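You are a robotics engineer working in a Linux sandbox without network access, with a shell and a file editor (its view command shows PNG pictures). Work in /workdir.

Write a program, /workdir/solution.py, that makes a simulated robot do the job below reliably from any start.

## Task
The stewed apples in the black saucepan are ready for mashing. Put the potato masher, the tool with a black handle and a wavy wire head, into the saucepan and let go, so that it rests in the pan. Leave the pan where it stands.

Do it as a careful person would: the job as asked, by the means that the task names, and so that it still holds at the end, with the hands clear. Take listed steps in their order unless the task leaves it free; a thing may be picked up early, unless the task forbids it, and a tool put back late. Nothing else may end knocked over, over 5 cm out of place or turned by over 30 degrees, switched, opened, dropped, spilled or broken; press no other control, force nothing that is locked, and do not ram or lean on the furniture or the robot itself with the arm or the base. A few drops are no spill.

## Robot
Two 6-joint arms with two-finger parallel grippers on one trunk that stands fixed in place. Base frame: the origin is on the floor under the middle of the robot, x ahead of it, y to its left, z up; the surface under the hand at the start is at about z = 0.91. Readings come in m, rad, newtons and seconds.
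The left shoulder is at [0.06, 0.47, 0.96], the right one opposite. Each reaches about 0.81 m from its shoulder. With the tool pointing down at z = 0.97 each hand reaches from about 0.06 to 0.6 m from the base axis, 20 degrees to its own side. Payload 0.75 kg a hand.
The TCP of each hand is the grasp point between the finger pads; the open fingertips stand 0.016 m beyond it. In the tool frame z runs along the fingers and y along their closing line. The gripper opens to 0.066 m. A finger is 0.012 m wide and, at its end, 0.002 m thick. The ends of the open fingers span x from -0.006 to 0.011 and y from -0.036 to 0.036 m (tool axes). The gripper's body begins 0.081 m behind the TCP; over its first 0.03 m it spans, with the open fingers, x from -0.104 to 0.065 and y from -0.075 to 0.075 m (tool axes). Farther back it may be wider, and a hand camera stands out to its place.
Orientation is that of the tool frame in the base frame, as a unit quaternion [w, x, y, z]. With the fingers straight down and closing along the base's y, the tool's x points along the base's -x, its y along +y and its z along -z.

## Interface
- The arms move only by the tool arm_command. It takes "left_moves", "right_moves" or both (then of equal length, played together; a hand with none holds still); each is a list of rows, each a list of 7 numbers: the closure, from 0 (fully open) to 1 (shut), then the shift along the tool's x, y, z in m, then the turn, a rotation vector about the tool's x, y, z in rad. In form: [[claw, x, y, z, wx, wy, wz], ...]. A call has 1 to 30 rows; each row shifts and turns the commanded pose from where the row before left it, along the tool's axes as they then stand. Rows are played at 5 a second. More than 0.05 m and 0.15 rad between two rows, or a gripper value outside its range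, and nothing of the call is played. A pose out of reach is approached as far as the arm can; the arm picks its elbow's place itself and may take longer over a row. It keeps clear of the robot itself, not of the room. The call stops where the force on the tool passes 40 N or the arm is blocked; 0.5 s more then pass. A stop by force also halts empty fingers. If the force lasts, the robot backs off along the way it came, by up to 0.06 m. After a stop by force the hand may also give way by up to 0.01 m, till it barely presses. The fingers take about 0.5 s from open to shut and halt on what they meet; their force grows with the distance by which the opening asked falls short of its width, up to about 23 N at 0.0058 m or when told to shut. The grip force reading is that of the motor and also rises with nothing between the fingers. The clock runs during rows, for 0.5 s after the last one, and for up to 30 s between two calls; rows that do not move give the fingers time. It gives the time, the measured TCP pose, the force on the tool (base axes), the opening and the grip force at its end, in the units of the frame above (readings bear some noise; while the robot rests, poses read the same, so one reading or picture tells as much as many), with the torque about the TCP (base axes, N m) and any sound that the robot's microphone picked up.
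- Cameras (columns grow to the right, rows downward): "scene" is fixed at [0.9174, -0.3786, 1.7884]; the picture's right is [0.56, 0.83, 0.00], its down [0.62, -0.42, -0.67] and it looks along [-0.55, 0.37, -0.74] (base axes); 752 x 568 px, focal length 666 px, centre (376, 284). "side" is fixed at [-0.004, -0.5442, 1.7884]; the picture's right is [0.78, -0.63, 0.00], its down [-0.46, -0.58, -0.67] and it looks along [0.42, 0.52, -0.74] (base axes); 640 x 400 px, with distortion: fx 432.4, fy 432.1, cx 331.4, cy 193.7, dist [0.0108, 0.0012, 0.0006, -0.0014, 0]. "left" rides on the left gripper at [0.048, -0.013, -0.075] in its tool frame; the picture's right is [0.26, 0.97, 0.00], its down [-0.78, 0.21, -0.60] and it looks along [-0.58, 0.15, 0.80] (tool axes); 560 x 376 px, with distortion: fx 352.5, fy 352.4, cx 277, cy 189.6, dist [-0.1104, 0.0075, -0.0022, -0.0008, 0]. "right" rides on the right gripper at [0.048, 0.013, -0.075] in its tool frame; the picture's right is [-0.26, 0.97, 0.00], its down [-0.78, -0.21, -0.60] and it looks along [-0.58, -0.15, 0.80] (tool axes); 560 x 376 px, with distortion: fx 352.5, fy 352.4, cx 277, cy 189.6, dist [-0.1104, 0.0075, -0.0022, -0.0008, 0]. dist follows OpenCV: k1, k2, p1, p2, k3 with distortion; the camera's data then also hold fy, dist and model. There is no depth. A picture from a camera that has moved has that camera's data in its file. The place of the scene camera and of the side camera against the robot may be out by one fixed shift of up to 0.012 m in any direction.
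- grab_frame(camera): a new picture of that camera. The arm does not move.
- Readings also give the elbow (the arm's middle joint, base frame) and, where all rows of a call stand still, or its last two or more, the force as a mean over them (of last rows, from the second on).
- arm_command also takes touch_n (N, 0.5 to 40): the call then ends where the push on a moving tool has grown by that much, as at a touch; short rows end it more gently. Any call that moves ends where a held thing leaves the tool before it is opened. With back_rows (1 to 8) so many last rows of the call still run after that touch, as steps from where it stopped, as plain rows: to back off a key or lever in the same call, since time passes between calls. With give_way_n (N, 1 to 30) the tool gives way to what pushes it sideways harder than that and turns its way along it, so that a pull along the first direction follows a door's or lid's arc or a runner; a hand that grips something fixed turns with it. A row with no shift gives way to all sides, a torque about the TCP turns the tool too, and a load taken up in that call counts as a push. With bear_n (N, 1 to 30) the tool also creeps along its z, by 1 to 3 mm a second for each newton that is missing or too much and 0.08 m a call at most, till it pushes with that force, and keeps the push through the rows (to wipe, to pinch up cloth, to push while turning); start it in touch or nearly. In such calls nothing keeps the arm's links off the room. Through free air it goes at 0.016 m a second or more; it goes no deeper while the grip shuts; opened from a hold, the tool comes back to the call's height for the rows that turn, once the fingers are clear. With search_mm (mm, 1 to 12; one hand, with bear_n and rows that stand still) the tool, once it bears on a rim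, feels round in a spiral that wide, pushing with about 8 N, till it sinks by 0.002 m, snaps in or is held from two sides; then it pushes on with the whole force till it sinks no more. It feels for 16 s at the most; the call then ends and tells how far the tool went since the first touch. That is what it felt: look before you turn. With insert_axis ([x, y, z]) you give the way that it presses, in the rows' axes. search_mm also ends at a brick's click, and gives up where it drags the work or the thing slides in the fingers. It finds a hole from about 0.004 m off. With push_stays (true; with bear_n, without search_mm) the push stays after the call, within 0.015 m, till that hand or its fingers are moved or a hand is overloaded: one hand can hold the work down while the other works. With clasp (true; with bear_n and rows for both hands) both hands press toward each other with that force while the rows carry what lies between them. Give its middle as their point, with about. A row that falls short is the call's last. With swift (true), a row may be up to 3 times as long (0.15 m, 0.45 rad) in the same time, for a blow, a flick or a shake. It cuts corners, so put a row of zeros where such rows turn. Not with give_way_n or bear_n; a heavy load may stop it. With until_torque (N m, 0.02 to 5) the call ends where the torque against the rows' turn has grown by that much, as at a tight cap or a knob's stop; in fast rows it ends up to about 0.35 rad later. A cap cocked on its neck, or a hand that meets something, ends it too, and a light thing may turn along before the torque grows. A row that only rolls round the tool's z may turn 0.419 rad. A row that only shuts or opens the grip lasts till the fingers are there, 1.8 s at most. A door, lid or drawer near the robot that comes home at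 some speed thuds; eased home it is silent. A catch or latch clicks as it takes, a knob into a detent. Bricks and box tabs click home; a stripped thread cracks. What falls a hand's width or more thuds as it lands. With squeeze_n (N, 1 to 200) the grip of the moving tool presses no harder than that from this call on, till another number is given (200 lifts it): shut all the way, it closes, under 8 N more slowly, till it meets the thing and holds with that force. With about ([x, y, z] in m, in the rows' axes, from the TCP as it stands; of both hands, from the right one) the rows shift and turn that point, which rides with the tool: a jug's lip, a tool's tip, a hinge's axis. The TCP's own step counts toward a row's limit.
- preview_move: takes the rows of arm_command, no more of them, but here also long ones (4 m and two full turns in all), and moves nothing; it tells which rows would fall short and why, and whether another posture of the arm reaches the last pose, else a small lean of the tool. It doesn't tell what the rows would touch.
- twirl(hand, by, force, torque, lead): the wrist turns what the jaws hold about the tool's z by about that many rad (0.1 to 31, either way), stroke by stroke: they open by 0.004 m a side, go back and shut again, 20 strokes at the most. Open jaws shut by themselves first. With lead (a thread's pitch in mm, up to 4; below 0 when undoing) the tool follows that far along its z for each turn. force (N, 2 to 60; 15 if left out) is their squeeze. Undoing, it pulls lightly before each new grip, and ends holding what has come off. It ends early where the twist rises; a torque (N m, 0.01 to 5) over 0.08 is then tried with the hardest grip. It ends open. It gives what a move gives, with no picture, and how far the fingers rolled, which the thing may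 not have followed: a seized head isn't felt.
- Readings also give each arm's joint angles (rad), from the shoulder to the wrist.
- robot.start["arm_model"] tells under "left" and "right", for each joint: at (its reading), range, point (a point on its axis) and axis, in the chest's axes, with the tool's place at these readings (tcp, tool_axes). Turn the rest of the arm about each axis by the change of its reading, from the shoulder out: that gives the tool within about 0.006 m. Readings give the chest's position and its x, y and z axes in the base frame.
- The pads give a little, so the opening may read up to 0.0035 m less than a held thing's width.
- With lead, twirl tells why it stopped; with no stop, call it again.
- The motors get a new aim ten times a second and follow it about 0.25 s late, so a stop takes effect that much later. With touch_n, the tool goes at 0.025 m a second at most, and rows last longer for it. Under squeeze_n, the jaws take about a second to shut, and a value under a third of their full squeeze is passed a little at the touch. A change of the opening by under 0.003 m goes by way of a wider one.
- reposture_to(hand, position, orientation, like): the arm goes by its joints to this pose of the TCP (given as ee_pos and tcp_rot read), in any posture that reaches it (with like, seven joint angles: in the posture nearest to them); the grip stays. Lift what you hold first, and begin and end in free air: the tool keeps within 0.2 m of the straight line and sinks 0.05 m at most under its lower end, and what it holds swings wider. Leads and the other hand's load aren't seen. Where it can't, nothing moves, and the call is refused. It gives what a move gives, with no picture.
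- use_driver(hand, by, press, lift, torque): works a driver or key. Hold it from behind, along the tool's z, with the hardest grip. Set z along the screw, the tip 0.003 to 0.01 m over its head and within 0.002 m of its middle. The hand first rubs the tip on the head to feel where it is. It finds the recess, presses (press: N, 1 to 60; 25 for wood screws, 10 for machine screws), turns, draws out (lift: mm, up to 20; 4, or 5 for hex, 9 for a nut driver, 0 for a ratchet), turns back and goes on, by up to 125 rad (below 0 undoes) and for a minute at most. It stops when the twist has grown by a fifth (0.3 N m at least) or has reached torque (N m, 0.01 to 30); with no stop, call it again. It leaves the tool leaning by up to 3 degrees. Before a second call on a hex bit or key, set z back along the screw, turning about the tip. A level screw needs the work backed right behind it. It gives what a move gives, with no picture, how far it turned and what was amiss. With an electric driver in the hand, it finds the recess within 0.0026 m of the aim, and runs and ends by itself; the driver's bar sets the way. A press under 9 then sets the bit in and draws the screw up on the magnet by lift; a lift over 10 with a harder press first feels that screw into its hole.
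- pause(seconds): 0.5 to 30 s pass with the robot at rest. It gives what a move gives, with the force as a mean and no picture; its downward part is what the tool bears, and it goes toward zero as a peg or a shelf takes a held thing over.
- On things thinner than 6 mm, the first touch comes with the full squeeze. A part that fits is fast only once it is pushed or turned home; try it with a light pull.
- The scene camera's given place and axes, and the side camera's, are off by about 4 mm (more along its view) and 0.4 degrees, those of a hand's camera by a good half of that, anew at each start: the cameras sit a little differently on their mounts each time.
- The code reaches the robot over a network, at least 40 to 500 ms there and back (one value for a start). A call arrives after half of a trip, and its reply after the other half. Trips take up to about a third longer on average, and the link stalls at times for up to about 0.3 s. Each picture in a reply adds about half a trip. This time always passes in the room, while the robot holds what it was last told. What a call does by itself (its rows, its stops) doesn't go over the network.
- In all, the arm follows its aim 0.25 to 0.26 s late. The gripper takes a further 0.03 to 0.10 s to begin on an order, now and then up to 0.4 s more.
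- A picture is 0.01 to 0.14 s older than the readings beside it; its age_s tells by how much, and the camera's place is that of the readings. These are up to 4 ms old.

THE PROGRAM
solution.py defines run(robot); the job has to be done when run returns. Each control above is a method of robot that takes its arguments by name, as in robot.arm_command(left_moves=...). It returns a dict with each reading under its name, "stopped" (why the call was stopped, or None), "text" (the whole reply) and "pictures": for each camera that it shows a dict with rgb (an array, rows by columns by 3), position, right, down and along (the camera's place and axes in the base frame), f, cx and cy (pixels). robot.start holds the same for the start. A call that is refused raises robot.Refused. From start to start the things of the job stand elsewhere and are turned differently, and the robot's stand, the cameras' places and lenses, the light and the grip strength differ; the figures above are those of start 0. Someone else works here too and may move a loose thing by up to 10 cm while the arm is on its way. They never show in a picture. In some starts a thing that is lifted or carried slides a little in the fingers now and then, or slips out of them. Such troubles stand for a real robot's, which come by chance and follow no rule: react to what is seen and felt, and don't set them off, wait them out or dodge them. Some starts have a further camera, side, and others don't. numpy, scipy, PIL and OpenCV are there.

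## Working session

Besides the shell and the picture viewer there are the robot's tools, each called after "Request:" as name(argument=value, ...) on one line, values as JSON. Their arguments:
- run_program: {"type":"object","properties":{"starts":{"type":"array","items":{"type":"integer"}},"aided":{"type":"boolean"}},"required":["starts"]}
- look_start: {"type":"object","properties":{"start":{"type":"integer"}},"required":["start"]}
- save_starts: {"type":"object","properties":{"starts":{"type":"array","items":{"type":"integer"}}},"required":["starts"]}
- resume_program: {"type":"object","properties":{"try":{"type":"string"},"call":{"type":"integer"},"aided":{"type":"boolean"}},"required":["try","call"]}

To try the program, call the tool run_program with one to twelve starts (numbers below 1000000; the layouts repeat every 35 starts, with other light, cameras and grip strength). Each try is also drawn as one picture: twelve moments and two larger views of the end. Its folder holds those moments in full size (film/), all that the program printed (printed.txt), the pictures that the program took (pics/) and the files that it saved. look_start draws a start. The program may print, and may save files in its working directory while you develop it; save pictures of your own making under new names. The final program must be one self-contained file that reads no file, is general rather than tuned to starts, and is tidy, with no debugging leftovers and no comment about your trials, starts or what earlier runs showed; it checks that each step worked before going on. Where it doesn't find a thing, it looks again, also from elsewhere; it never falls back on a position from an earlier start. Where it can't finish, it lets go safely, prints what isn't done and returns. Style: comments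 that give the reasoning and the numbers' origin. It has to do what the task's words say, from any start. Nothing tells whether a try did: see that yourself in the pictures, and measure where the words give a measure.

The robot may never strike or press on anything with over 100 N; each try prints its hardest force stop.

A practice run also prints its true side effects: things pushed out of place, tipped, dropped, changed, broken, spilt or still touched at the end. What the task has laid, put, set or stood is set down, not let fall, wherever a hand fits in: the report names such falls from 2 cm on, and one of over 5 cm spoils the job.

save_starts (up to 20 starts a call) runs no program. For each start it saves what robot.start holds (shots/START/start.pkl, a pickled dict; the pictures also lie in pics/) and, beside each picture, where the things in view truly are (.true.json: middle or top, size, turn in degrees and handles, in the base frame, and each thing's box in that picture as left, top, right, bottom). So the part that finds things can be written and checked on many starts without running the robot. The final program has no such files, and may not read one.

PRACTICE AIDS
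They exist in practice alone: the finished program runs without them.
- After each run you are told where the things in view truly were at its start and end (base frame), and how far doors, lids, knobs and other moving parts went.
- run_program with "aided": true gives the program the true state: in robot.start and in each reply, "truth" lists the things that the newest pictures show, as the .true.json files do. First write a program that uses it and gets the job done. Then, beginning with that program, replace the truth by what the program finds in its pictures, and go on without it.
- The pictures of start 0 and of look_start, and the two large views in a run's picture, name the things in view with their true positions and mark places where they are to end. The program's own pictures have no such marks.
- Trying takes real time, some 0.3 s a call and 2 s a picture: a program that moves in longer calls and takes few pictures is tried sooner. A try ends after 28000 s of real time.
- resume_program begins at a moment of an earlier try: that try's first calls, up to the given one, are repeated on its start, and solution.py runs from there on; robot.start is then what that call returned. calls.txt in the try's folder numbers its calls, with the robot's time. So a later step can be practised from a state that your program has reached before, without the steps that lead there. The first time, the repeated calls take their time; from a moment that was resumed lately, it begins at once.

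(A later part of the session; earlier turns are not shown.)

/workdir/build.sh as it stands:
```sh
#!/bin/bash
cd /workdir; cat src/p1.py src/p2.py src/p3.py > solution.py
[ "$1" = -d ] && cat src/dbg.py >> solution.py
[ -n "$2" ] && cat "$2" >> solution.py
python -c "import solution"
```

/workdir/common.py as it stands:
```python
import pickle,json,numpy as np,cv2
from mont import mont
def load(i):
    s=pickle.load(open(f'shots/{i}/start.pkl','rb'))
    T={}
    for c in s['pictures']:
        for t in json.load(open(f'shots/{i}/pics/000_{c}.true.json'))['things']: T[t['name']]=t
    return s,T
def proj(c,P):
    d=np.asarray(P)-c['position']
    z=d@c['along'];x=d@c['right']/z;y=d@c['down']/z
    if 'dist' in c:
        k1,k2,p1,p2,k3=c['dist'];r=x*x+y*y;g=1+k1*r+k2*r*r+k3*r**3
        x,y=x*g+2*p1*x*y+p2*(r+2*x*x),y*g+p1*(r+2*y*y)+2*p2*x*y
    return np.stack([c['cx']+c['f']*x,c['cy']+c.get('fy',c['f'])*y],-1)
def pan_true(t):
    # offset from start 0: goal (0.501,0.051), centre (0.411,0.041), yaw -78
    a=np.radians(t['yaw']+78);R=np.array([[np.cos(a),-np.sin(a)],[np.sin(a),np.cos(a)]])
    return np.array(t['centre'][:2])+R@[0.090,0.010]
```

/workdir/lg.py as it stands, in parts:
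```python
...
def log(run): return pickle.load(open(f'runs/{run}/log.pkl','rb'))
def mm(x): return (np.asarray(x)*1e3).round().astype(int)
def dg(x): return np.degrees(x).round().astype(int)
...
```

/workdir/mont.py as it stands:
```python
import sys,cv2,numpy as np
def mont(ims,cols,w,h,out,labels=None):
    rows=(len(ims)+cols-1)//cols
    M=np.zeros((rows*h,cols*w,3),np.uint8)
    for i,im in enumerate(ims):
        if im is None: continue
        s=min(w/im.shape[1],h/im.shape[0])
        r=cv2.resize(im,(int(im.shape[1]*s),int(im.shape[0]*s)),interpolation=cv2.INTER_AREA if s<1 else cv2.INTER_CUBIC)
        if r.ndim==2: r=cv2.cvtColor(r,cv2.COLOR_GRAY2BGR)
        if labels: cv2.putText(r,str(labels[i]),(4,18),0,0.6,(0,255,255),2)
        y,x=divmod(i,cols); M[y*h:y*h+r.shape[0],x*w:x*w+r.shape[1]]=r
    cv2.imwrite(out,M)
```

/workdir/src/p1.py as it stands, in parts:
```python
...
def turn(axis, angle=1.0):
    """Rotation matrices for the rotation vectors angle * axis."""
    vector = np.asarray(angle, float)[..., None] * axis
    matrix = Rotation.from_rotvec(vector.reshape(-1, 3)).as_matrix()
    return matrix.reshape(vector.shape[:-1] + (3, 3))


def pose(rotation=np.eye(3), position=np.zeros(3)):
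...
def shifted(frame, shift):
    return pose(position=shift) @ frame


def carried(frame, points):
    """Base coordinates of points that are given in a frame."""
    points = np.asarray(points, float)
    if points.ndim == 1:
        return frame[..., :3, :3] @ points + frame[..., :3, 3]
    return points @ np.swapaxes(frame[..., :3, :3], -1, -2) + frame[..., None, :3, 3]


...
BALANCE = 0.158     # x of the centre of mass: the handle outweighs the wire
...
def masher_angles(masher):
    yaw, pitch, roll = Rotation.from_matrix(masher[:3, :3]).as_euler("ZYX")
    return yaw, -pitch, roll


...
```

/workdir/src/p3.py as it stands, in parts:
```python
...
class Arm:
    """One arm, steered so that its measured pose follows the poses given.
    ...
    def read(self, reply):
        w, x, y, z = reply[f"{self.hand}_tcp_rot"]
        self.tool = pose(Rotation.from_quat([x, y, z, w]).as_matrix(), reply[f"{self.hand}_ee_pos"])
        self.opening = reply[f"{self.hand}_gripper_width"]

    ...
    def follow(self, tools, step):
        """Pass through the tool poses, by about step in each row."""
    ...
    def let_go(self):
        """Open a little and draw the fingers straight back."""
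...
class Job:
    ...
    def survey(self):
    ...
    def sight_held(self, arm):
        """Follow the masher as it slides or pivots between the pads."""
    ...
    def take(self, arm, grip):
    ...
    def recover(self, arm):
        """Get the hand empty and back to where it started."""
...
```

View /workdir/v/z2.png

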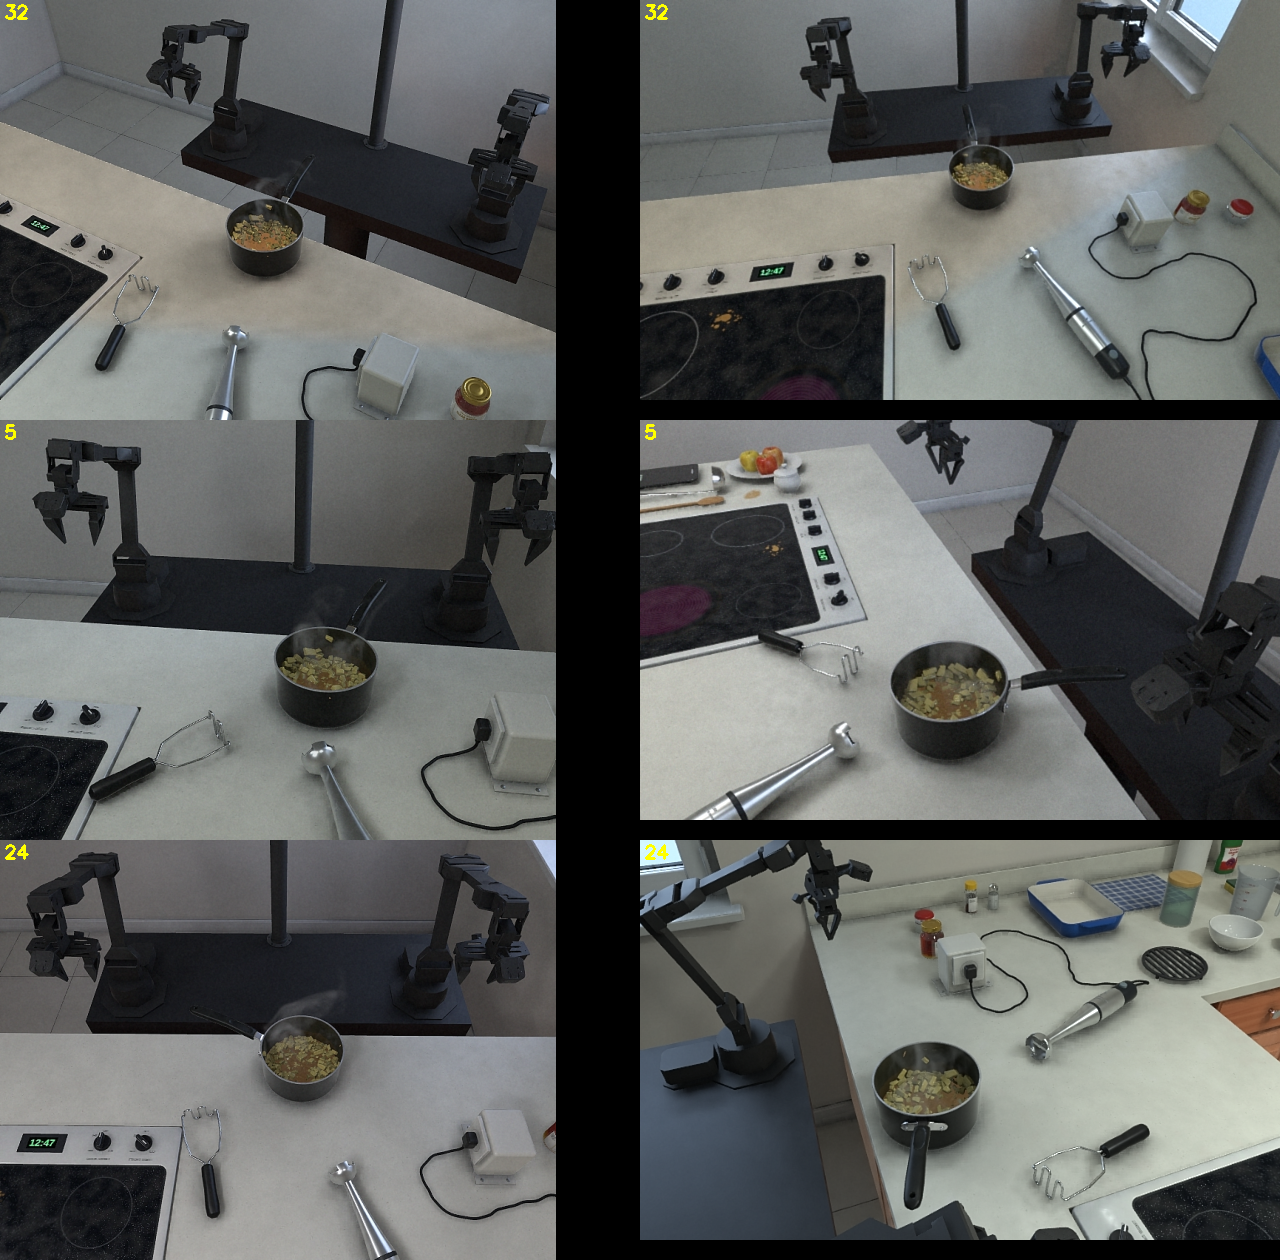

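Request:
run_program(starts=[0,1,5,24,6,9], aided=true)

```text
start 0: the program ran to its end; ended at 67 s after 28 calls; force stops 0; side effects: none; picture: runs/009_start0/film.png
truly, at the start (base frame, m): potato masher middle [0.414, -0.253, 0.939], turned 98.0 degrees; saucepan middle [0.411, 0.041, 0.981], turned -78.0 degrees; lid middle [0.6, 0.58, 1.002], turned 90.0 degrees; honey jar middle [0.6, 0.58, 0.958], turned 90.0 degrees; back right burner knob middle [0.617, -0.515, 0.926], turned to 0.0 degrees (shut 0.0, open 245.0); blender plug middle [0.63, 0.347, 0.978], turned 0.0 degrees; front right burner knob middle [0.617, -0.415, 0.926], turned to 230.0 degrees (shut 0.0, open 245.0)
truly, at the end (base frame, m): potato masher middle [0.51, 0.018, 1.016], turned -135.0 degrees; saucepan middle [0.411, 0.041, 0.981], turned -77.0 degrees; lid middle [0.6, 0.58, 1.002], turned 90.0 degrees; honey jar middle [0.6, 0.58, 0.958], turned 90.0 degrees; blender plug middle [0.63, 0.347, 0.978], turned 0.0 degrees; back right burner knob middle [0.617, -0.515, 0.926], turned to 0.0 degrees (shut 0.0, open 245.0); front right burner knob middle [0.617, -0.415, 0.926], turned to 230.0 degrees (shut 0.0, open 245.0)
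truly, parts that move: back right burner knob turns from 0 (shut) to 245 (open) degrees: 0 at the start, 0 to 0 on the way, 0 at the end; front right burner knob turns from 0 (shut) to 245 (open) degrees: 230 at the start, 230 to 230 on the way, 230 at the end; blender rotor turns from 0 (shut) to 360 (open) degrees: 0 at the start, 0 to 0 on the way, 0 at the end
Done: the masher rests in the saucepan.

start 1: the program ran to its end; ended at 112 s after 49 calls; force stops 0; side effects: none; picture: runs/009_start1/film.png
truly, at the start (base frame, m): potato masher middle [0.456, -0.162, 0.939], turned 121.0 degrees; saucepan middle [0.456, 0.166, 0.981], turned -92.0 degrees; blender plug middle [0.68, 0.447, 0.978], turned 0.0 degrees; lid middle [0.65, 0.68, 1.002], turned 90.0 degrees; back right burner knob middle [0.667, -0.415, 0.926], turned to 0.0 degrees (shut 0.0, open 245.0)
truly, at the end (base frame, m): potato masher middle [0.512, 0.137, 1.016], turned 131.0 degrees; saucepan middle [0.456, 0.166, 0.981], turned -92.0 degrees; blender plug middle [0.68, 0.447, 0.978], turned 0.0 degrees; lid middle [0.65, 0.68, 1.002], turned 90.0 degrees; back right burner knob middle [0.667, -0.415, 0.926], turned to 0.0 degrees (shut 0.0, open 245.0)
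truly, parts that move: back right burner knob turns from 0 (shut) to 245 (open) degrees: 0 at the start, 0 to 0 on the way, 0 at the end; front right burner knob turns from 0 (shut) to 245 (open) degrees: 230 at the start, 230 to 230 on the way, 230 at the end; blender rotor turns from 0 (shut) to 360 (open) degrees: 0 at the start, 0 to 0 on the way, 0 at the end
Done: the masher rests in the saucepan.

start 5: the program ran to its end; ended at 320 s after 70 calls; force stops 0; side effects: none; picture: runs/009_start5/film.png
truly, at the start (base frame, m): potato masher middle [0.722, -0.186, 0.941], turned -140.0 degrees; saucepan middle [0.407, 0.115, 0.981], turned -92.0 degrees; lid middle [0.6, 0.63, 1.002], turned 90.0 degrees; blender plug middle [0.63, 0.397, 0.978], turned 0.0 degrees; back right burner knob middle [0.617, -0.465, 0.926], turned to 0.0 degrees (shut 0.0, open 245.0); honey jar middle [0.6, 0.63, 0.958], turned 90.0 degrees; front right burner knob middle [0.617, -0.365, 0.926], turned to 230.0 degrees (shut 0.0, open 245.0)
truly, at the end (base frame, m): potato masher middle [0.722, -0.186, 0.941], turned -140.0 degrees; saucepan middle [0.407, 0.115, 0.981], turned -92.0 degrees; lid middle [0.6, 0.63, 1.002], turned 90.0 degrees; blender plug middle [0.63, 0.397, 0.978], turned 0.0 degrees; back right burner knob middle [0.617, -0.465, 0.926], turned to 0.0 degrees (shut 0.0, open 245.0); honey jar middle [0.6, 0.63, 0.958], turned 90.0 degrees; front right burner knob middle [0.617, -0.365, 0.926], turned to 230.0 degrees (shut 0.0, open 245.0)
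truly, parts that move: back right burner knob turns from 0 (shut) to 245 (open) degrees: 0 at the start, 0 to 0 on the way, 0 at the end; front right burner knob turns from 0 (shut) to 245 (open) degrees: 230 at the start, 230 to 230 on the way, 230 at the end; blender rotor turns from 0 (shut) to 360 (open) degrees: 0 at the start, 0 to 0 on the way, 0 at the end
Trying again: the masher is not where it was seen
Trying again: the masher is not where it was seen
Trying again: the masher is not where it was seen
Trying again: the masher is not where it was seen
Trying again: the masher is not where it was seen
Trying again: the masher is not where it was seen
Trying again: the masher is not where it was seen
Trying again: the masher is not where it was seen
Trying again: the masher is not where it was seen
Trying again: the masher is not where it was seen
Not done: the masher was not seen resting in the saucepan. The hands are empty.

start 24: the program ran to its end; ended at 809 s after 228 calls; force stops 0; side effects: masher on the floor; picture: runs/009_start24/film.png
truly, at the start (base frame, m): potato masher middle [0.665, -0.158, 0.939], turned -77.0 degrees; saucepan middle [0.398, -0.026, 0.981], turned 2.0 degrees; blender plug middle [0.63, 0.447, 0.978], turned 0.0 degrees; back right burner knob middle [0.617, -0.415, 0.926], turned to 0.0 degrees (shut 0.0, open 245.0); lid middle [0.6, 0.68, 1.002], turned 90.0 degrees; honey jar middle [0.6, 0.68, 0.958], turned 90.0 degrees; front right burner knob middle [0.617, -0.315, 0.926], turned to 230.0 degrees (shut 0.0, open 245.0)
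truly, at the end (base frame, m): potato masher middle [0.242, -0.073, 0.056], turned -175.0 degrees; saucepan middle [0.398, -0.026, 0.981], turned 2.0 degrees; blender plug middle [0.63, 0.447, 0.978], turned 0.0 degrees; back right burner knob middle [0.617, -0.415, 0.926], turned to 0.0 degrees (shut 0.0, open 245.0); lid middle [0.6, 0.68, 1.002], turned 90.0 degrees; front right burner knob middle [0.617, -0.315, 0.926], turned to 230.0 degrees (shut 0.0, open 245.0); honey jar middle [0.6, 0.68, 0.958], turned 90.0 degrees
truly, parts that move: back right burner knob turns from 0 (shut) to 245 (open) degrees: 0 at the start, 0 to 0 on the way, 0 at the end; front right burner knob turns from 0 (shut) to 245 (open) degrees: 230 at the start, 230 to 230 on the way, 230 at the end; blender rotor turns from 0 (shut) to 360 (open) degrees: 0 at the start, 0 to 0 on the way, 0 at the end; oven knob turns from 0 (shut) to 245 (open) degrees: 0 at the start, 0 to 0 on the way, 0 at the end
Trying again: the masher is not where it was seen
Trying again: no hand can grip the masher where it lies
Trying again: the masher is not where it was seen
Trying again: no hand can grip the masher where it lies
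Trying again: the masher is not where it was seen
Trying again: the masher is not where it was seen
Trying again: the masher is not where it was seen
Trying again: no hand can grip the masher where it lies
Not done: the masher was not seen resting in the saucepan. The hands are empty.

start 6: the program ran to its end; ended at 65 s after 28 calls; force stops 0; side effects: none; picture: runs/009_start6/film.png
truly, at the start (base frame, m): potato masher middle [0.412, -0.117, 0.939], turned 81.0 degrees; saucepan middle [0.405, 0.093, 0.981], turned -87.0 degrees; blender plug middle [0.63, 0.447, 0.978], turned 0.0 degrees; lid middle [0.6, 0.68, 1.002], turned 90.0 degrees; back right burner knob middle [0.617, -0.415, 0.926], turned to 0.0 degrees (shut 0.0, open 245.0); honey jar middle [0.6, 0.68, 0.958], turned 90.0 degrees; front right burner knob middle [0.617, -0.315, 0.926], turned to 230.0 degrees (shut 0.0, open 245.0)
truly, at the end (base frame, m): potato masher middle [0.487, 0.12, 1.016], turned -3.0 degrees; saucepan middle [0.405, 0.093, 0.981], turned -87.0 degrees; blender plug middle [0.63, 0.447, 0.978], turned 0.0 degrees; back right burner knob middle [0.617, -0.415, 0.926], turned to 0.0 degrees (shut 0.0, open 245.0); front right burner knob middle [0.617, -0.315, 0.926], turned to 230.0 degrees (shut 0.0, open 245.0)
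truly, parts that move: back right burner knob turns from 0 (shut) to 245 (open) degrees: 0 at the start, 0 to 0 on the way, 0 at the end; front right burner knob turns from 0 (shut) to 245 (open) degrees: 230 at the start, 230 to 230 on the way, 230 at the end; blender rotor turns from 0 (shut) to 360 (open) degrees: 0 at the start, 0 to 0 on the way, 0 at the end
Done: the masher rests in the saucepan.

start 9: the program ran to its end; ended at 111 s after 45 calls; force stops 0; side effects: none; picture: runs/009_start9/film.png
truly, at the start (base frame, m): potato masher middle [0.52, -0.107, 0.939], turned 115.0 degrees; saucepan middle [0.503, 0.15, 0.981], turned -84.0 degrees
truly, at the end (base frame, m): potato masher middle [0.592, 0.181, 1.015], turned 9.0 degrees; saucepan middle [0.503, 0.15, 0.981], turned -84.0 degrees
truly, parts that move: front right burner knob turns from 0 (shut) to 245 (open) degrees: 230 at the start, 230 to 230 on the way, 230 at the end; back right burner knob turns from 0 (shut) to 245 (open) degrees: 0 at the start, 0 to 0 on the way, 0 at the end; blender rotor turns from 0 (shut) to 360 (open) degrees: 0 at the start, 0 to 0 on the way, 0 at the end
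Done: the masher rests in the saucepan.
```

```bash
cd /workdir && export OMP_NUM_THREADS=1; python - <<'EOF'
from lg import *
L=log('009_start24');n=0
last=None
for e in L:
    k=e['kind']
    if 'n' in e: n=e['n']
    if n>70: break
    if k=='make_plan': p=e['out'];print(n,'plan %.2f'%p['cost'],p['hand'],None if p['parking'] is None else (mm(carried(p['parking'],BALANCE*X)),dg(masher_angles(p['parking']))),p['drag_to'] is not None)
    if k=='locate': print(n,'locate',e['out'][1],mm(carried(e['out'][0]['masher'],[.125,0,.0065])),dg(masher_angles(e['out'][0]['masher'])),mm(e['out'][0]['pan'][:3,3]))
    if k=='grab_frame':
        t=[t for t in e['reply'].get('truth',[]) if t['name']=='potato masher']
        print('  ',n,e['where'],t and (t[0]['centre'],t[0]['yaw']))
EOF
python lg.py -p -f 009_start24 | awk '$1<62' | cut -c1-200
```

```text
   1 step/survey/fixed_views ([0.665, -0.158, 0.939], -77.0)
   2 step/survey/fixed_views ([0.665, -0.158, 0.939], -77.0)
2 locate 0.6525288224220276 [ 662 -158  944] [14 -4  0] [ 400   61 1029]
2 plan 3.58 right (array([ 475, -275,  930]), array([-90,  -4,   0])) False
   4 step/take/close_on/sight_masher/look ([0.665, -0.158, 0.939], -77.0)
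   6 step/take/close_on/sight_masher/look ([0.665, -0.158, 0.939], -77.0)
   10 step/take/sight_held/look ([0.666, -0.161, 0.962], -77.0)
   12 step/park/sight_held/look ([0.475, -0.234, 0.972], 179.0)
   18 step/survey/fixed_views ([0.471, -0.236, 0.939], -180.0)
   19 step/survey/fixed_views ([0.471, -0.236, 0.939], -180.0)
19 locate 0.5310794115066528 [ 466 -239  945] [-90  -6  -1] [ 400   61 1029]
19 plan 0.91 right None False
   21 step/measure_pan/pan_has_moved/fixed_views ([0.471, -0.236, 0.939], -180.0)
   22 step/measure_pan/pan_has_moved/fixed_views ([0.471, -0.236, 0.939], -180.0)
   23 step/measure_pan/look ([0.471, -0.236, 0.939], -180.0)
   25 step/take/close_on/sight_masher/look ([0.471, -0.236, 0.939], -180.0)
   27 step/take/close_on/sight_masher/look ([0.471, -0.236, 0.939], -180.0)
   31 step/take/sight_held/look ([0.471, -0.235, 0.976], 180.0)
   34 step/put_in/sight_held/look ([0.313, 0.039, 1.168], 62.0)
   35 step/put_in/pan_has_moved/fixed_views ([0.313, 0.039, 1.168], 62.0)
   36 step/put_in/pan_has_moved/fixed_views ([0.313, 0.039, 1.169], 62.0)
   38 step/put_in/sight_held/look ([0.323, 0.064, 1.075], 62.0)
   43 step/put_in/look ([0.242, -0.073, 0.056], -175.0)
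   45 step/survey/fixed_views ([0.242, -0.073, 0.056], -175.0)
   46 step/survey/fixed_views ([0.242, -0.073, 0.056], -175.0)
46 locate 0.20327132940292358 [ 308  189 1002] [131 -40 -15] [ 400   61 1029]
   47 step/survey/fixed_views ([0.242, -0.073, 0.056], -175.0)
   48 step/survey/fixed_views ([0.242, -0.073, 0.056], -175.0)
   50 step/survey/lookout_views/look []
   52 step/survey/lookout_views/look []
   54 step/survey/lookout_views/look ([0.242, -0.073, 0.056], -175.0)
   57 step/survey/lookout_views/look ([0.242, -0.073, 0.056], -175.0)
   59 step/survey/lookout_views/look ([0.242, -0.073, 0.056], -175.0)
   61 step/survey/lookout_views/look ([0.242, -0.073, 0.056], -175.0)
62 locate 0.39903518557548523 [ 595 -545  940] [-82  -5  12] [ 400   61 1029]
62 plan 1.74 right None False
   64 step/measure_pan/pan_has_moved/fixed_views ([0.242, -0.073, 0.056], -175.0)
   65 step/measure_pan/pan_has_moved/fixed_views ([0.242, -0.073, 0.056], -175.0)
   66 step/measure_pan/look ([0.242, -0.073, 0.056], -175.0)
   69 step/take/close_on/sight_masher/look ([0.242, -0.073, 0.056], -175.0)
3 step/take/close_on/travel r [ 558 -184 1037] err [-2 -1 -2] [-1  0  0] lag [-2  1 -7  6 -7  4] F [-24. -16.  -9.] w 66 
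    4 step/take/close_on/sight_masher/fit_masher match 0.62 [ 700 -157  921] d [  6  -7 -15] [14 -7 -3]
5 step/take/close_on r [ 701 -157  951] err [0 2 1] [0 0 0] lag [-2 -4  2 -3 -9  7] F [-22. -12.  -2.] w 66 
    6 step/take/close_on/sight_masher/fit_masher match 0.42 [ 709 -158  923] d [10  0  3] [14 -6 -2]
7 step/take/close_on/settle r [ 709 -158  924] err [-1  0 -1] [0 0 0] lag [ -4   2 -11   5   3  -3] F [-26. -15.  -2.] w 48 
9 step/take/lift r [ 709 -158  963] err [  0   0 -18] [-1  2  0] lag [ -3 -61   3   1 -11   1] F [ -0.  -0. -10.] w 26 
    10 step/take/sight_held/fit_masher match 0.41 [ 707 -159  948] d [-3 -1  3] [15 -6 -3]
11 step/park/travel r [ 476 -276  967] err [ 3  3 -1] [1 0 0] lag [-2 -4 14  1 -1  2] F [-3. -2.  1.] w 26 
    12 step/park/sight_held/fit_masher match 0.40 [ 480 -272  967] d [ 1  0 -2] [-89  -6   9]
13 step/park r [ 476 -276  949] err [ 1  0 -2] [0 0 0] lag [-2 -6 -1  3 -1 -3] F [-18. -13.  -3.] w 26 
14 step/park/settle r [ 475 -277  935] err [1 0 3] [0 0 0] lag [-3  2 -3  6  4 -1] F [-12. -10.   1.] w 26 
16 step/park/let_go r [ 478 -248  965] err [ 0 -2 -1] [0 0 0] lag [ 2  0 -5  2  3  2] F [-22. -20.  -3.] w 40 
17 recover/travel r [ 300 -471 1158] err [-11   0   9] [ 0 -2  0] lag [  1 -13   4   1  -1  -2] F [11.  1. 11.] w 66 
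20 step/measure_pan/travel r [ 320   20 1148] err [-1 -2 -3] [-1  0  0] lag [ -1   1  -7  15 -12  -1] F [-11. -17. -10.] w 66 
    23 step/measure_pan/sight_pan match 0.25 [ 405   54 1030] d [ 5 -7  0] [-110   -1   -2]
24 step/take/close_on/travel r [ 461 -339 1036] err [ 3  3 -4] [0 0 0] lag [ -3 -28   8   0  -4  -6] F [17.  4.  5.] w 66 
    25 step/take/close_on/sight_masher/fit_masher match 0.58 [ 466 -273  924] d [  1  -2 -12] [-88  -2  -3]
26 step/take/close_on r [ 468 -273  954] err [ 1 -1  3] [0 0 0] lag [ 2  6 -6 -2 -3  4] F [-12.  -3.  -0.] w 66 
    27 step/take/close_on/sight_masher/fit_masher match 0.55 [ 472 -268  930] d [5 5 6] [-87  -3  -3]
28 step/take/close_on/settle r [ 472 -268  930] err [-1  0 -1] [0 0 0] lag [ 1  2 -3  4 -3  1] F [-10.  -5.   2.] w 48 
30 step/take/lift r [ 473 -268  969] err [ 0  1 -5] [0 1 0] lag [ -4 -40  -3  11  -4  -7] F [  0.   1. -10.] w 24 
    31 step/take/sight_held/fit_masher match 0.46 [ 473 -267  967] d [1 0 2] [-87  -5   3]
33 step/put_in/travel r [ 287   36 1177] err [ 1  1 -7] [-1  0  0] lag [ -1  -4 -12  12  -1   6] F [-12. -19. -15.] w 24 
    34 step/put_in/sight_held/fit_masher match 0.43 [ 290   35 1172] d [1 1 1] [-176   26  -49]
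37 step/put_in r [ 298   62 1078] err [0 0 2] [0 0 0] lag [  0  -1 -11   7  -2   4] F [ -7. -14.  -5.] w 24 
    38 step/put_in/sight_held/fit_masher match 0.60 [ 298   60 1084] d [-2  0  2] [-179   31  -42]
39 step/put_in/settle r [ 328   62 1043] err [ 0  0 -2] [0 0 0] lag [ -5  -4 -12   9  -2  -1] F [-11. -16.  -6.] w 24 
41 step/put_in/let_go r [ 332   40 1074] err [-2  1 -5] [0 0 0] lag [ -9 -46   3  13  -1  -1] F [ 6. 16.  0.] w 40 
42 step/put_in r [ 322   26 1138] err [ 1 -2  5] [0 0 0] lag [ -4 -41  -7   9  -5   2] F [ 3.  5. -4.] w 66 
44 recover/travel r [ 300 -471 1158] err [-3  2  6] [ 1 -2  0] lag [  5 -16   4 -10   5   2] F [12.  0. 10.] w 66 
49 step/survey/lookout_views r [ 359 -470 1214] err [-4 -3  1] [0 0 0] lag [  9  11 -19 -10   7   7] F [-12.  -0. -15.] w 66 
51 step/survey/lookout_views r [ 315 -314 1214] err [0 0 1] [-1 -1  0] lag [ -1  12 -18   4   8   0] F [-11.  -7. -16.] w 66 
53 step/survey/lookout_views r [ 196 -203 1214] err [ 0  0 -1] [0 0 0] lag [ -1  12 -22   9   8  -5] F [ -7. -12. -16.] w 66 
55 step/survey/lookout_views r [ 300 -471 1158] err [ 1  4 -3] [0 0 1] lag [-3  8 -2 -4  1  2] F [-0. -0.  5.] w 66 
56 step/survey/lookout_views l [ 359  470 1214] err [-4  0  0] [0 0 0] lag [  1  12 -14  -2   0  -4] F [ -9.   2. -13.] w 66 
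58 step/survey/lookout_views l [ 315  314 1214] err [ 2 -2  0] [0 0 0] lag [ 5  2 -3 -6 -2 10] F [ -9.   6. -12.] w 66 
60 step/survey/lookout_views l [ 196  203 1214] err [ 0  2 -2] [0 0 0] lag [  5   8 -16 -13   1   9] F [ -5.  11. -12.] w 66 
```

View /workdir/runs/009_start24/film.png

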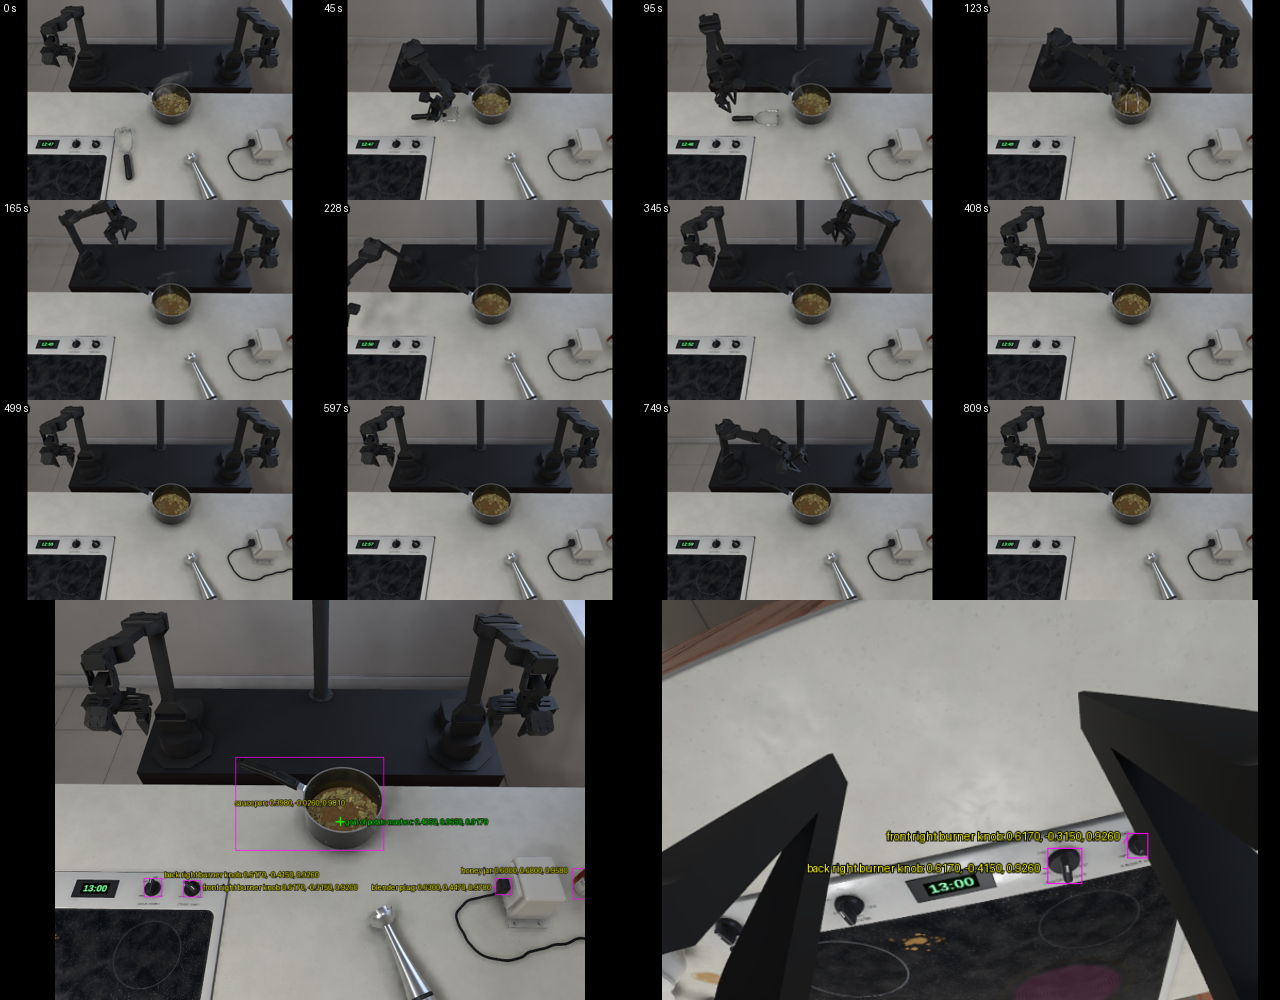

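```bash
cd /workdir && sed -n 36,46p runs/009_start24/calls.txt | cut -c1-250; export OMP_NUM_THREADS=1; python lg.py -i 009_start24:measure_pan,put_in; python - <<'EOF'
from lg import *
L=log('009_start24')
for e in L:
    if e['kind']=='arm_command' and e['n'] in (39,40,41): print(e['n'],np.round(e['args']['right_moves'],4).tolist(),e['reply']['text'][-500:])
EOF
```

```text
36 116.8 s grab_frame
37 119.7 s arm_command
38 120.2 s grab_frame
39 122.9 s arm_command
40 125.1 s arm_command
41 127.1 s arm_command
42 129.0 s arm_command
43 129.6 s grab_frame
44 136.1 s arm_command
45 136.6 s grab_frame
46 137.3 s grab_frame
== 009_start24
39 [[1.0, -0.008, -0.0014, 0.0032, 0.0016, -0.0069, -0.0113], [1.0, -0.0053, -0.0016, 0.0041, 0.0037, -0.0039, -0.0037], [1.0, -0.0053, -0.0016, 0.0041, 0.0037, -0.0039, -0.0037], [1.0, -0.0053, -0.0016, 0.0041, 0.0037, -0.0039, -0.0037], [1.0, -0.0053, -0.0016, 0.0041, 0.0037, -0.0039, -0.0037], [1.0, -0.0052, -0.0016, 0.0042, 0.0038, -0.0039, -0.0037], [1.0, -0.0052, -0.0016, 0.0042, 0.0038, -0.0039, -0.0037]]  [0.018, 0.4701, 1.2631]
right_ee_pos: [0.3284, 0.0625, 1.0409]
right_tcp_rot: [-0.068, 0.132, 0.946, 0.29]
right_ft_force: [-10.6, -16.1, -5.9]
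right_torque: [-0.29, 0.12, 0.11]
right_gripper_width: 0.0241
right_grip_force: 27.2
right_joint angles: [0.984, 0.534, 0.0, 0.979, 0.4, 1.166, 1.189]
right_elbow: [0.1731, -0.3001, 1.1879]
right joints allow a turn about the tool's z of: [1.745, -4.189]
chest position: [0.0, -0.0002, 0.96]
chest axes: [[1.0, 0.0, 0.0], [0.0, 1.0, 0.0], [0.0, 0.0, 1.0]]
40 [[0.3939, 0.0, -0.0, 0.0, 0.0, 0.0, -0.0], [0.3939, 0.0, -0.0, 0.0, 0.0, 0.0, -0.0], [0.3939, 0.0, -0.0, 0.0, 0.0, 0.0, -0.0], [0.3939, 0.0, -0.0, 0.0, 0.0, 0.0, -0.0], [0.3939, 0.0, -0.0, 0.0, 0.0, 0.0, -0.0]] 3302, 0.0625, 1.0409]
right_tcp_rot: [-0.066, 0.132, 0.945, 0.291]
right_ft_force: [-7.3, -11.8, -4.7]
right_mean force: [-10.17, -15.29, -5.73]
right_torque: [0.12, 0.09, 0.01]
right_gripper_width: 0.0401
right_grip_force: 0.0
right_joint angles: [0.983, 0.538, 0.0, 0.974, 0.398, 1.166, 1.187]
right_elbow: [0.1741, -0.2999, 1.1869]
right joints allow a turn about the tool's z of: [1.745, -4.189]
chest position: [0.0, -0.0002, 0.96]
chest axes: [[1.0, 0.0, 0.0], [0.0, 1.0, 0.0], [0.0, 0.0, 1.0]]
41 [[0.3939, 0.0035, 0.0031, -0.0222, -0.019, -0.0071, -0.0074], [0.3939, 0.0001, 0.0, -0.008, 0.0, -0.0001, -0.0002], [0.3939, 0.0001, 0.0, -0.008, 0.0001, -0.0001, -0.0002], [0.3939, 0.0004, 0.0001, -0.008, -0.0006, 0.0015, 0.0004], [0.3939, 0.0001, 0.0, -0.008, 0.0001, -0.0001, -0.0002]] 0.018, 0.4701, 1.2631]
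right_ee_pos: [0.3301, 0.0411, 1.0688]
right_tcp_rot: [-0.068, 0.131, 0.947, 0.287]
right_ft_force: [5.5, 15.7, 0.4]
right_torque: [0.03, -0.16, -0.09]
right_gripper_width: 0.0401
right_grip_force: 0.0
right_joint angles: [0.956, 0.475, 0.0, 0.981, 0.4, 1.236, 1.185]
right_elbow: [0.17, -0.315, 1.2]
right joints allow a turn about the tool's z of: [1.745, -4.189]
chest position: [-0.0001, -0.0002, 0.96]
chest axes: [[1.0, 0.0, 0.0001], [0.0, 1.0, 0.0], [-0.0001, 0.0, 1.0]]
```

View /workdir/v/z.png

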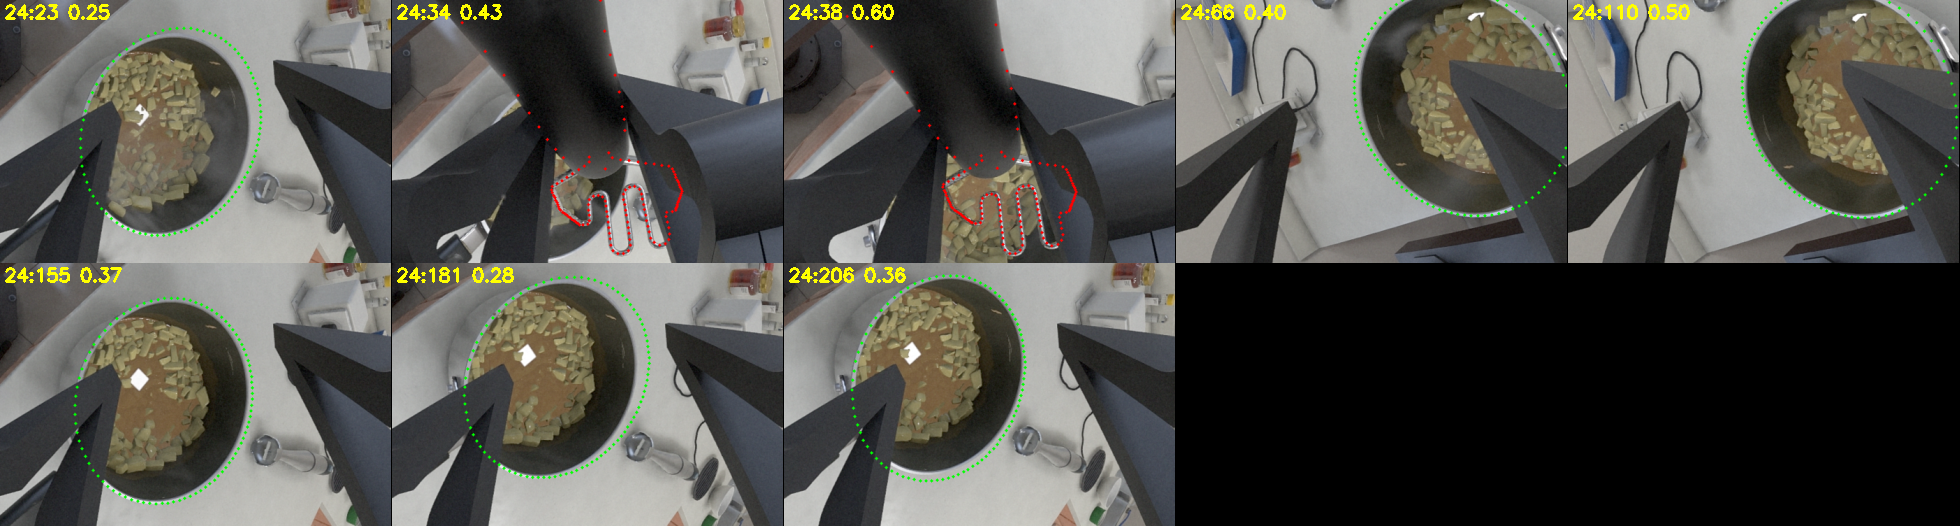

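```bash
cd /workdir && cat > exp.py <<'EOF'

def run(robot):
    def show(tag):
        r = robot.grab_frame(camera="side")
        t = {t["name"]: t for t in r["truth"]}
        print(tag, t["potato masher"]["centre"], t["potato masher"]["yaw"], t["potato masher"].get("size"))
    show("before")
    robot.grab_frame(camera="right")
    r = robot.arm_command(right_moves=[[0.3939, 0, 0, 0, 0, 0, 0]] * 1)
    show("opened")
    robot.grab_frame(camera="right")
    robot.arm_command(right_moves=[[0.3939, 0, 0, 0, 0, 0, 0]] * 3)
    show("waited")
    robot.grab_frame(camera="right")
    robot.arm_command(right_moves=[[0.3939, 0.0035, 0.0031, -0.0222, -0.019, -0.0071, -0.0074], [0.3939, 0.0001, 0.0, -0.008, 0.0, -0.0001, -0.0002]])
    show("drawn")
    robot.grab_frame(camera="right")
EOF
./build.sh -n exp.py
```

```text
(no output)
```

Request:
resume_program(try="runs/009_start24", call=39, aided=true)

```text
start 24: the program ran to its end; ended at 132 s after 11 calls; force stops 0; side effects: masher is still touched; picture: runs/010_start24/film.png
truly, at the start (base frame, m): potato masher middle [0.665, -0.158, 0.939], turned -77.0 degrees; saucepan middle [0.398, -0.026, 0.981], turned 2.0 degrees; blender plug middle [0.63, 0.447, 0.978], turned 0.0 degrees; back right burner knob middle [0.617, -0.415, 0.926], turned to 0.0 degrees (shut 0.0, open 245.0); lid middle [0.6, 0.68, 1.002], turned 90.0 degrees; honey jar middle [0.6, 0.68, 0.958], turned 90.0 degrees; front right burner knob middle [0.617, -0.315, 0.926], turned to 230.0 degrees (shut 0.0, open 245.0)
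truly, at the end (base frame, m): potato masher middle [0.348, 0.081, 1.052], turned 70.0 degrees; saucepan middle [0.398, -0.026, 0.981], turned 2.0 degrees; blender plug middle [0.63, 0.447, 0.978], turned 0.0 degrees; blender rotor middle [0.693, 0.154, 0.942], turned to 0.0 degrees (shut 0.0, open 360.0); lid middle [0.6, 0.68, 1.002], turned 90.0 degrees; honey jar middle [0.6, 0.68, 0.958], turned 90.0 degrees
truly, parts that move: back right burner knob turns from 0 (shut) to 245 (open) degrees: 0 at the start, 0 to 0 on the way, 0 at the end; front right burner knob turns from 0 (shut) to 245 (open) degrees: 230 at the start, 230 to 230 on the way, 230 at the end; blender rotor turns from 0 (shut) to 360 (open) degrees: 0 at the start, 0 to 0 on the way, 0 at the end; oven knob turns from 0 (shut) to 245 (open) degrees: 0 at the start, 0 to 0 on the way, 0 at the end
before [0.354, 0.064, 1.036] 65.0 [0.092, 0.255, 0.065]
opened [0.354, 0.084, 1.042] 81.0 [0.092, 0.255, 0.065]
waited [0.354, 0.084, 1.043] 80.0 [0.092, 0.255, 0.065]
drawn [0.348, 0.082, 1.052] 71.0 [0.092, 0.255, 0.065]
```

```bash
cd /workdir && ls runs/010_start24/pics | grep png; python - <<'EOF'
from common import *
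import glob
ims=[];labs=[]
for f in sorted(glob.glob('runs/010_start24/pics/*side.png'))[-4:]: ims.append(cv2.imread(f)[90:290,170:430]);labs.append(f[-12:-4])
for f in sorted(glob.glob('runs/010_start24/pics/*right.png'))[-4:]: ims.append(cv2.imread(f));labs.append(f[-13:-4])
mont(ims,4,480,350,'v/z.png',labs)
EOF
```

```text
051_side.png
052_right.png
054_side.png
055_right.png
058_side.png
059_right.png
061_side.png
062_right.png
```

View /workdir/v/z.png

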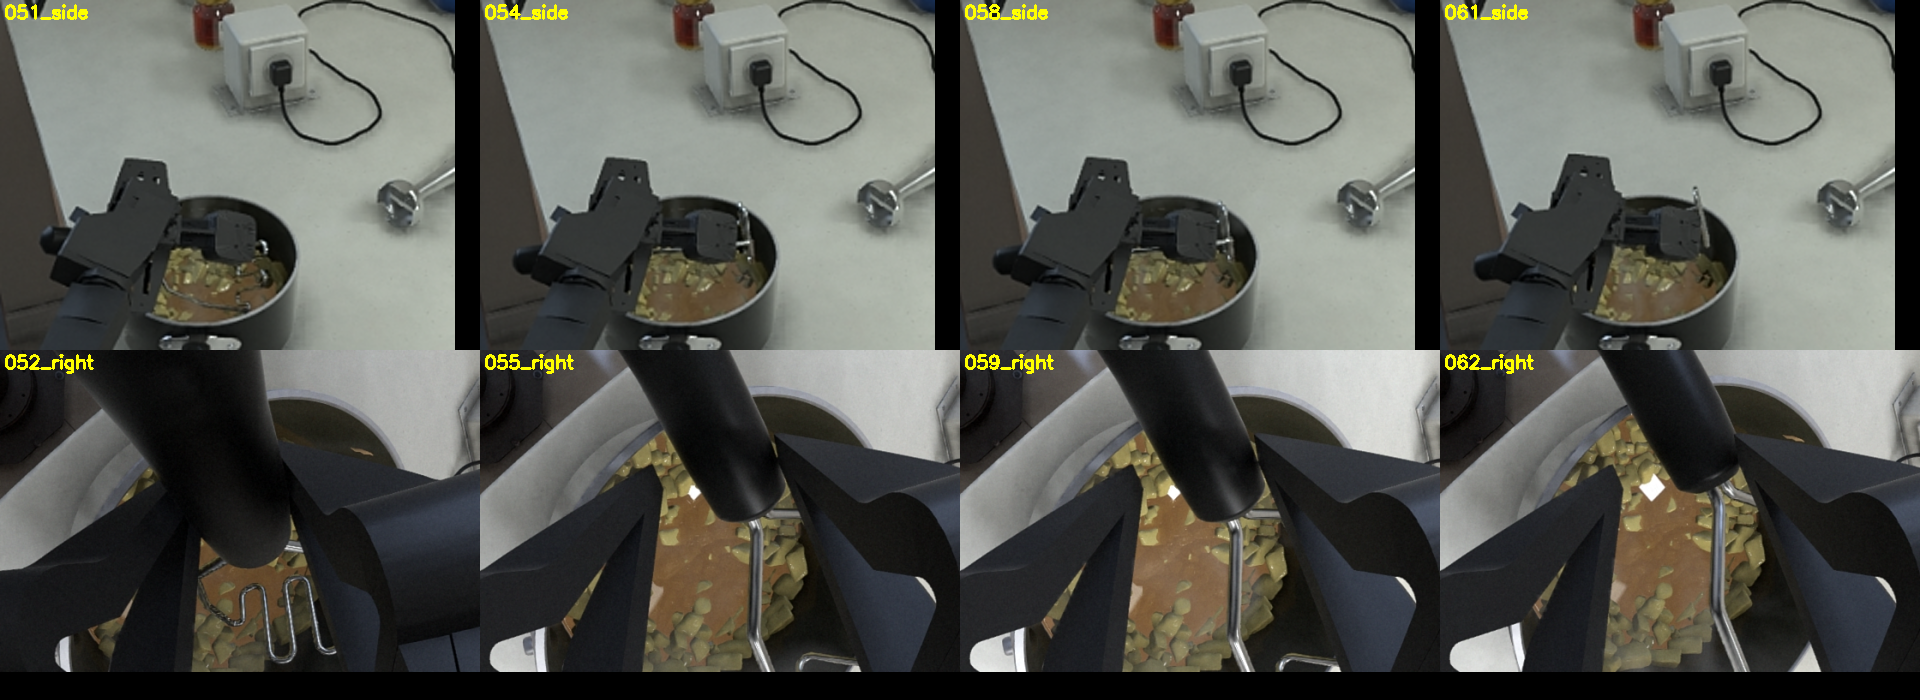

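```bash
cd /workdir && cat > exp.py <<'EOF'

def run(robot):
    job = Job(robot)
    job.survey()
    arm = job.arms["right"]
    for x in (0.16, 0.17, 0.18, 0.19):
        grip = pose(turn(Y, radians(22)) @ turn(X, np.pi), x * X)
        try:
            job.take(arm, grip)
        except Setback as e:
            print(x, e); arm.let_go(); job.recover(arm); job.survey(); job.take(arm, grip)
        out = []
        for n in (200, 10, 6, 4, 3, 2, 1):
            r = robot.arm_command(right_moves=[[1, 0, 0, 0, 0, 0, 0]] * 8, squeeze_n=n)
            arm.read(r)
            job.sight_held(arm)
            out.append("%d:%.1f" % (n, np.degrees(masher_angles(arm.tool @ arm.held)[1])))
            if n == 200: at = inv(arm.held)[:3, 3]
            if r["stopped"] or abs(masher_angles(arm.tool @ arm.held)[1] + 0.08) > 0.1: break
        print(x, at.round(4), out, r["stopped"])
        arm.follow([shifted(arm.tool, -0.028 * Z)], 0.007)
        robot.arm_command(right_moves=[[1, 0, 0, 0, 0, 0, 0]], squeeze_n=200)
        arm.let_go()
EOF
./build.sh -n exp.py
```

```text
(no output)
```

Request:
run_program(starts=[13], aided=true)

```text
start 13: the program ran to its end; ended at 145 s after 81 calls; force stops 1, the hardest at 48 N; side effects: none; picture: runs/011_start13/film.png
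truly, at the start (base frame, m): potato masher middle [0.379, -0.223, 0.939], turned 79.0 degrees; saucepan middle [0.392, 0.127, 0.981], turned -156.0 degrees; blender plug middle [0.63, 0.447, 0.978], turned 0.0 degrees; back right burner knob middle [0.617, -0.415, 0.926], turned to 0.0 degrees (shut 0.0, open 245.0); lid middle [0.6, 0.68, 1.002], turned 90.0 degrees; honey jar middle [0.6, 0.68, 0.958], turned 90.0 degrees; front right burner knob middle [0.617, -0.315, 0.926], turned to 230.0 degrees (shut 0.0, open 245.0)
truly, at the end (base frame, m): potato masher middle [0.407, -0.211, 0.939], turned 79.0 degrees; saucepan middle [0.392, 0.127, 0.981], turned -156.0 degrees; front right burner knob middle [0.617, -0.315, 0.926], turned to 230.0 degrees (shut 0.0, open 245.0); back right burner knob middle [0.617, -0.415, 0.926], turned to 0.0 degrees (shut 0.0, open 245.0); blender plug middle [0.63, 0.447, 0.978], turned 0.0 degrees; lid middle [0.6, 0.68, 1.002], turned 90.0 degrees; honey jar middle [0.6, 0.68, 0.958], turned 90.0 degrees
truly, parts that move: back right burner knob turns from 0 (shut) to 245 (open) degrees: 0 at the start, 0 to 0 on the way, 0 at the end; front right burner knob turns from 0 (shut) to 245 (open) degrees: 230 at the start, 230 to 230 on the way, 230 at the end
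0.16 [ 0.1597 -0.0002  0.0011] ['200:-8.6', '10:-8.7', '6:-9.0', '4:-19.0'] None
0.17 [ 0.1677 -0.0002  0.0015] ['200:-8.9', '10:-8.7', '6:-8.9', '4:-15.2'] None
0.18 [ 0.1774 -0.0002  0.0022] ['200:-8.4', '10:-8.6', '6:-8.8', '4:-17.7'] None
0.19 [0.1868 0.0002 0.0026] ['200:-8.6', '10:-6.0', '6:-12.3'] stopped in row 1 (right hand): the held thing left the tool; the commanded pose is now the measured one
```

```bash
cd /workdir && cat > exp.py <<'EOF'

def run(robot):
    def show(tag):
        r = robot.grab_frame(camera="side")
        t = {t["name"]: t for t in r["truth"]}
        print(tag, t["potato masher"]["centre"], t["potato masher"]["yaw"], t["saucepan"]["centre"])
    arm = Arm(robot, "right")
    d = arm.tool[:3, :3].T @ np.array([SH, 0, 0])
    robot.arm_command(right_moves=[[1, *map(float, d), 0, 0, 0]] + [[1, 0, 0, 0, 0, 0, 0]])
    show("before")
    r = robot.arm_command(right_moves=[[0.3939, 0, 0, 0, 0, 0, 0]] * 5)
    show("opened")
SH = 0.006
EOF
./build.sh -n exp.py; python - <<'EOF'
import json
for t in json.load(open('/workdir/shots/24/pics/000_scene.true.json'))['things'][:2]: print(t)
print({k:v for k,v in json.load(open('/workdir/shots/24/pics/000_scene.true.json')).items() if k!='things'})
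EOF
```

```text
{'name': 'potato masher', 'centre': [0.665, -0.158, 0.939], 'size': [0.092, 0.255, 0.065], 'yaw': -77.0, 'tilt': 1, 'foot_top_z': [0.905, 0.974], 'box': [245, 360, 300, 512]}
{'name': 'saucepan', 'centre': [0.398, -0.026, 0.981], 'size': [0.227, 0.388, 0.142], 'yaw': 2.0, 'tilt': 0, 'foot_top_z': [0.91, 1.052], 'handles': [[0.336, -0.123, 1.034]], 'box': [256, 223, 466, 355]}
{'time_s': 0.0}
```

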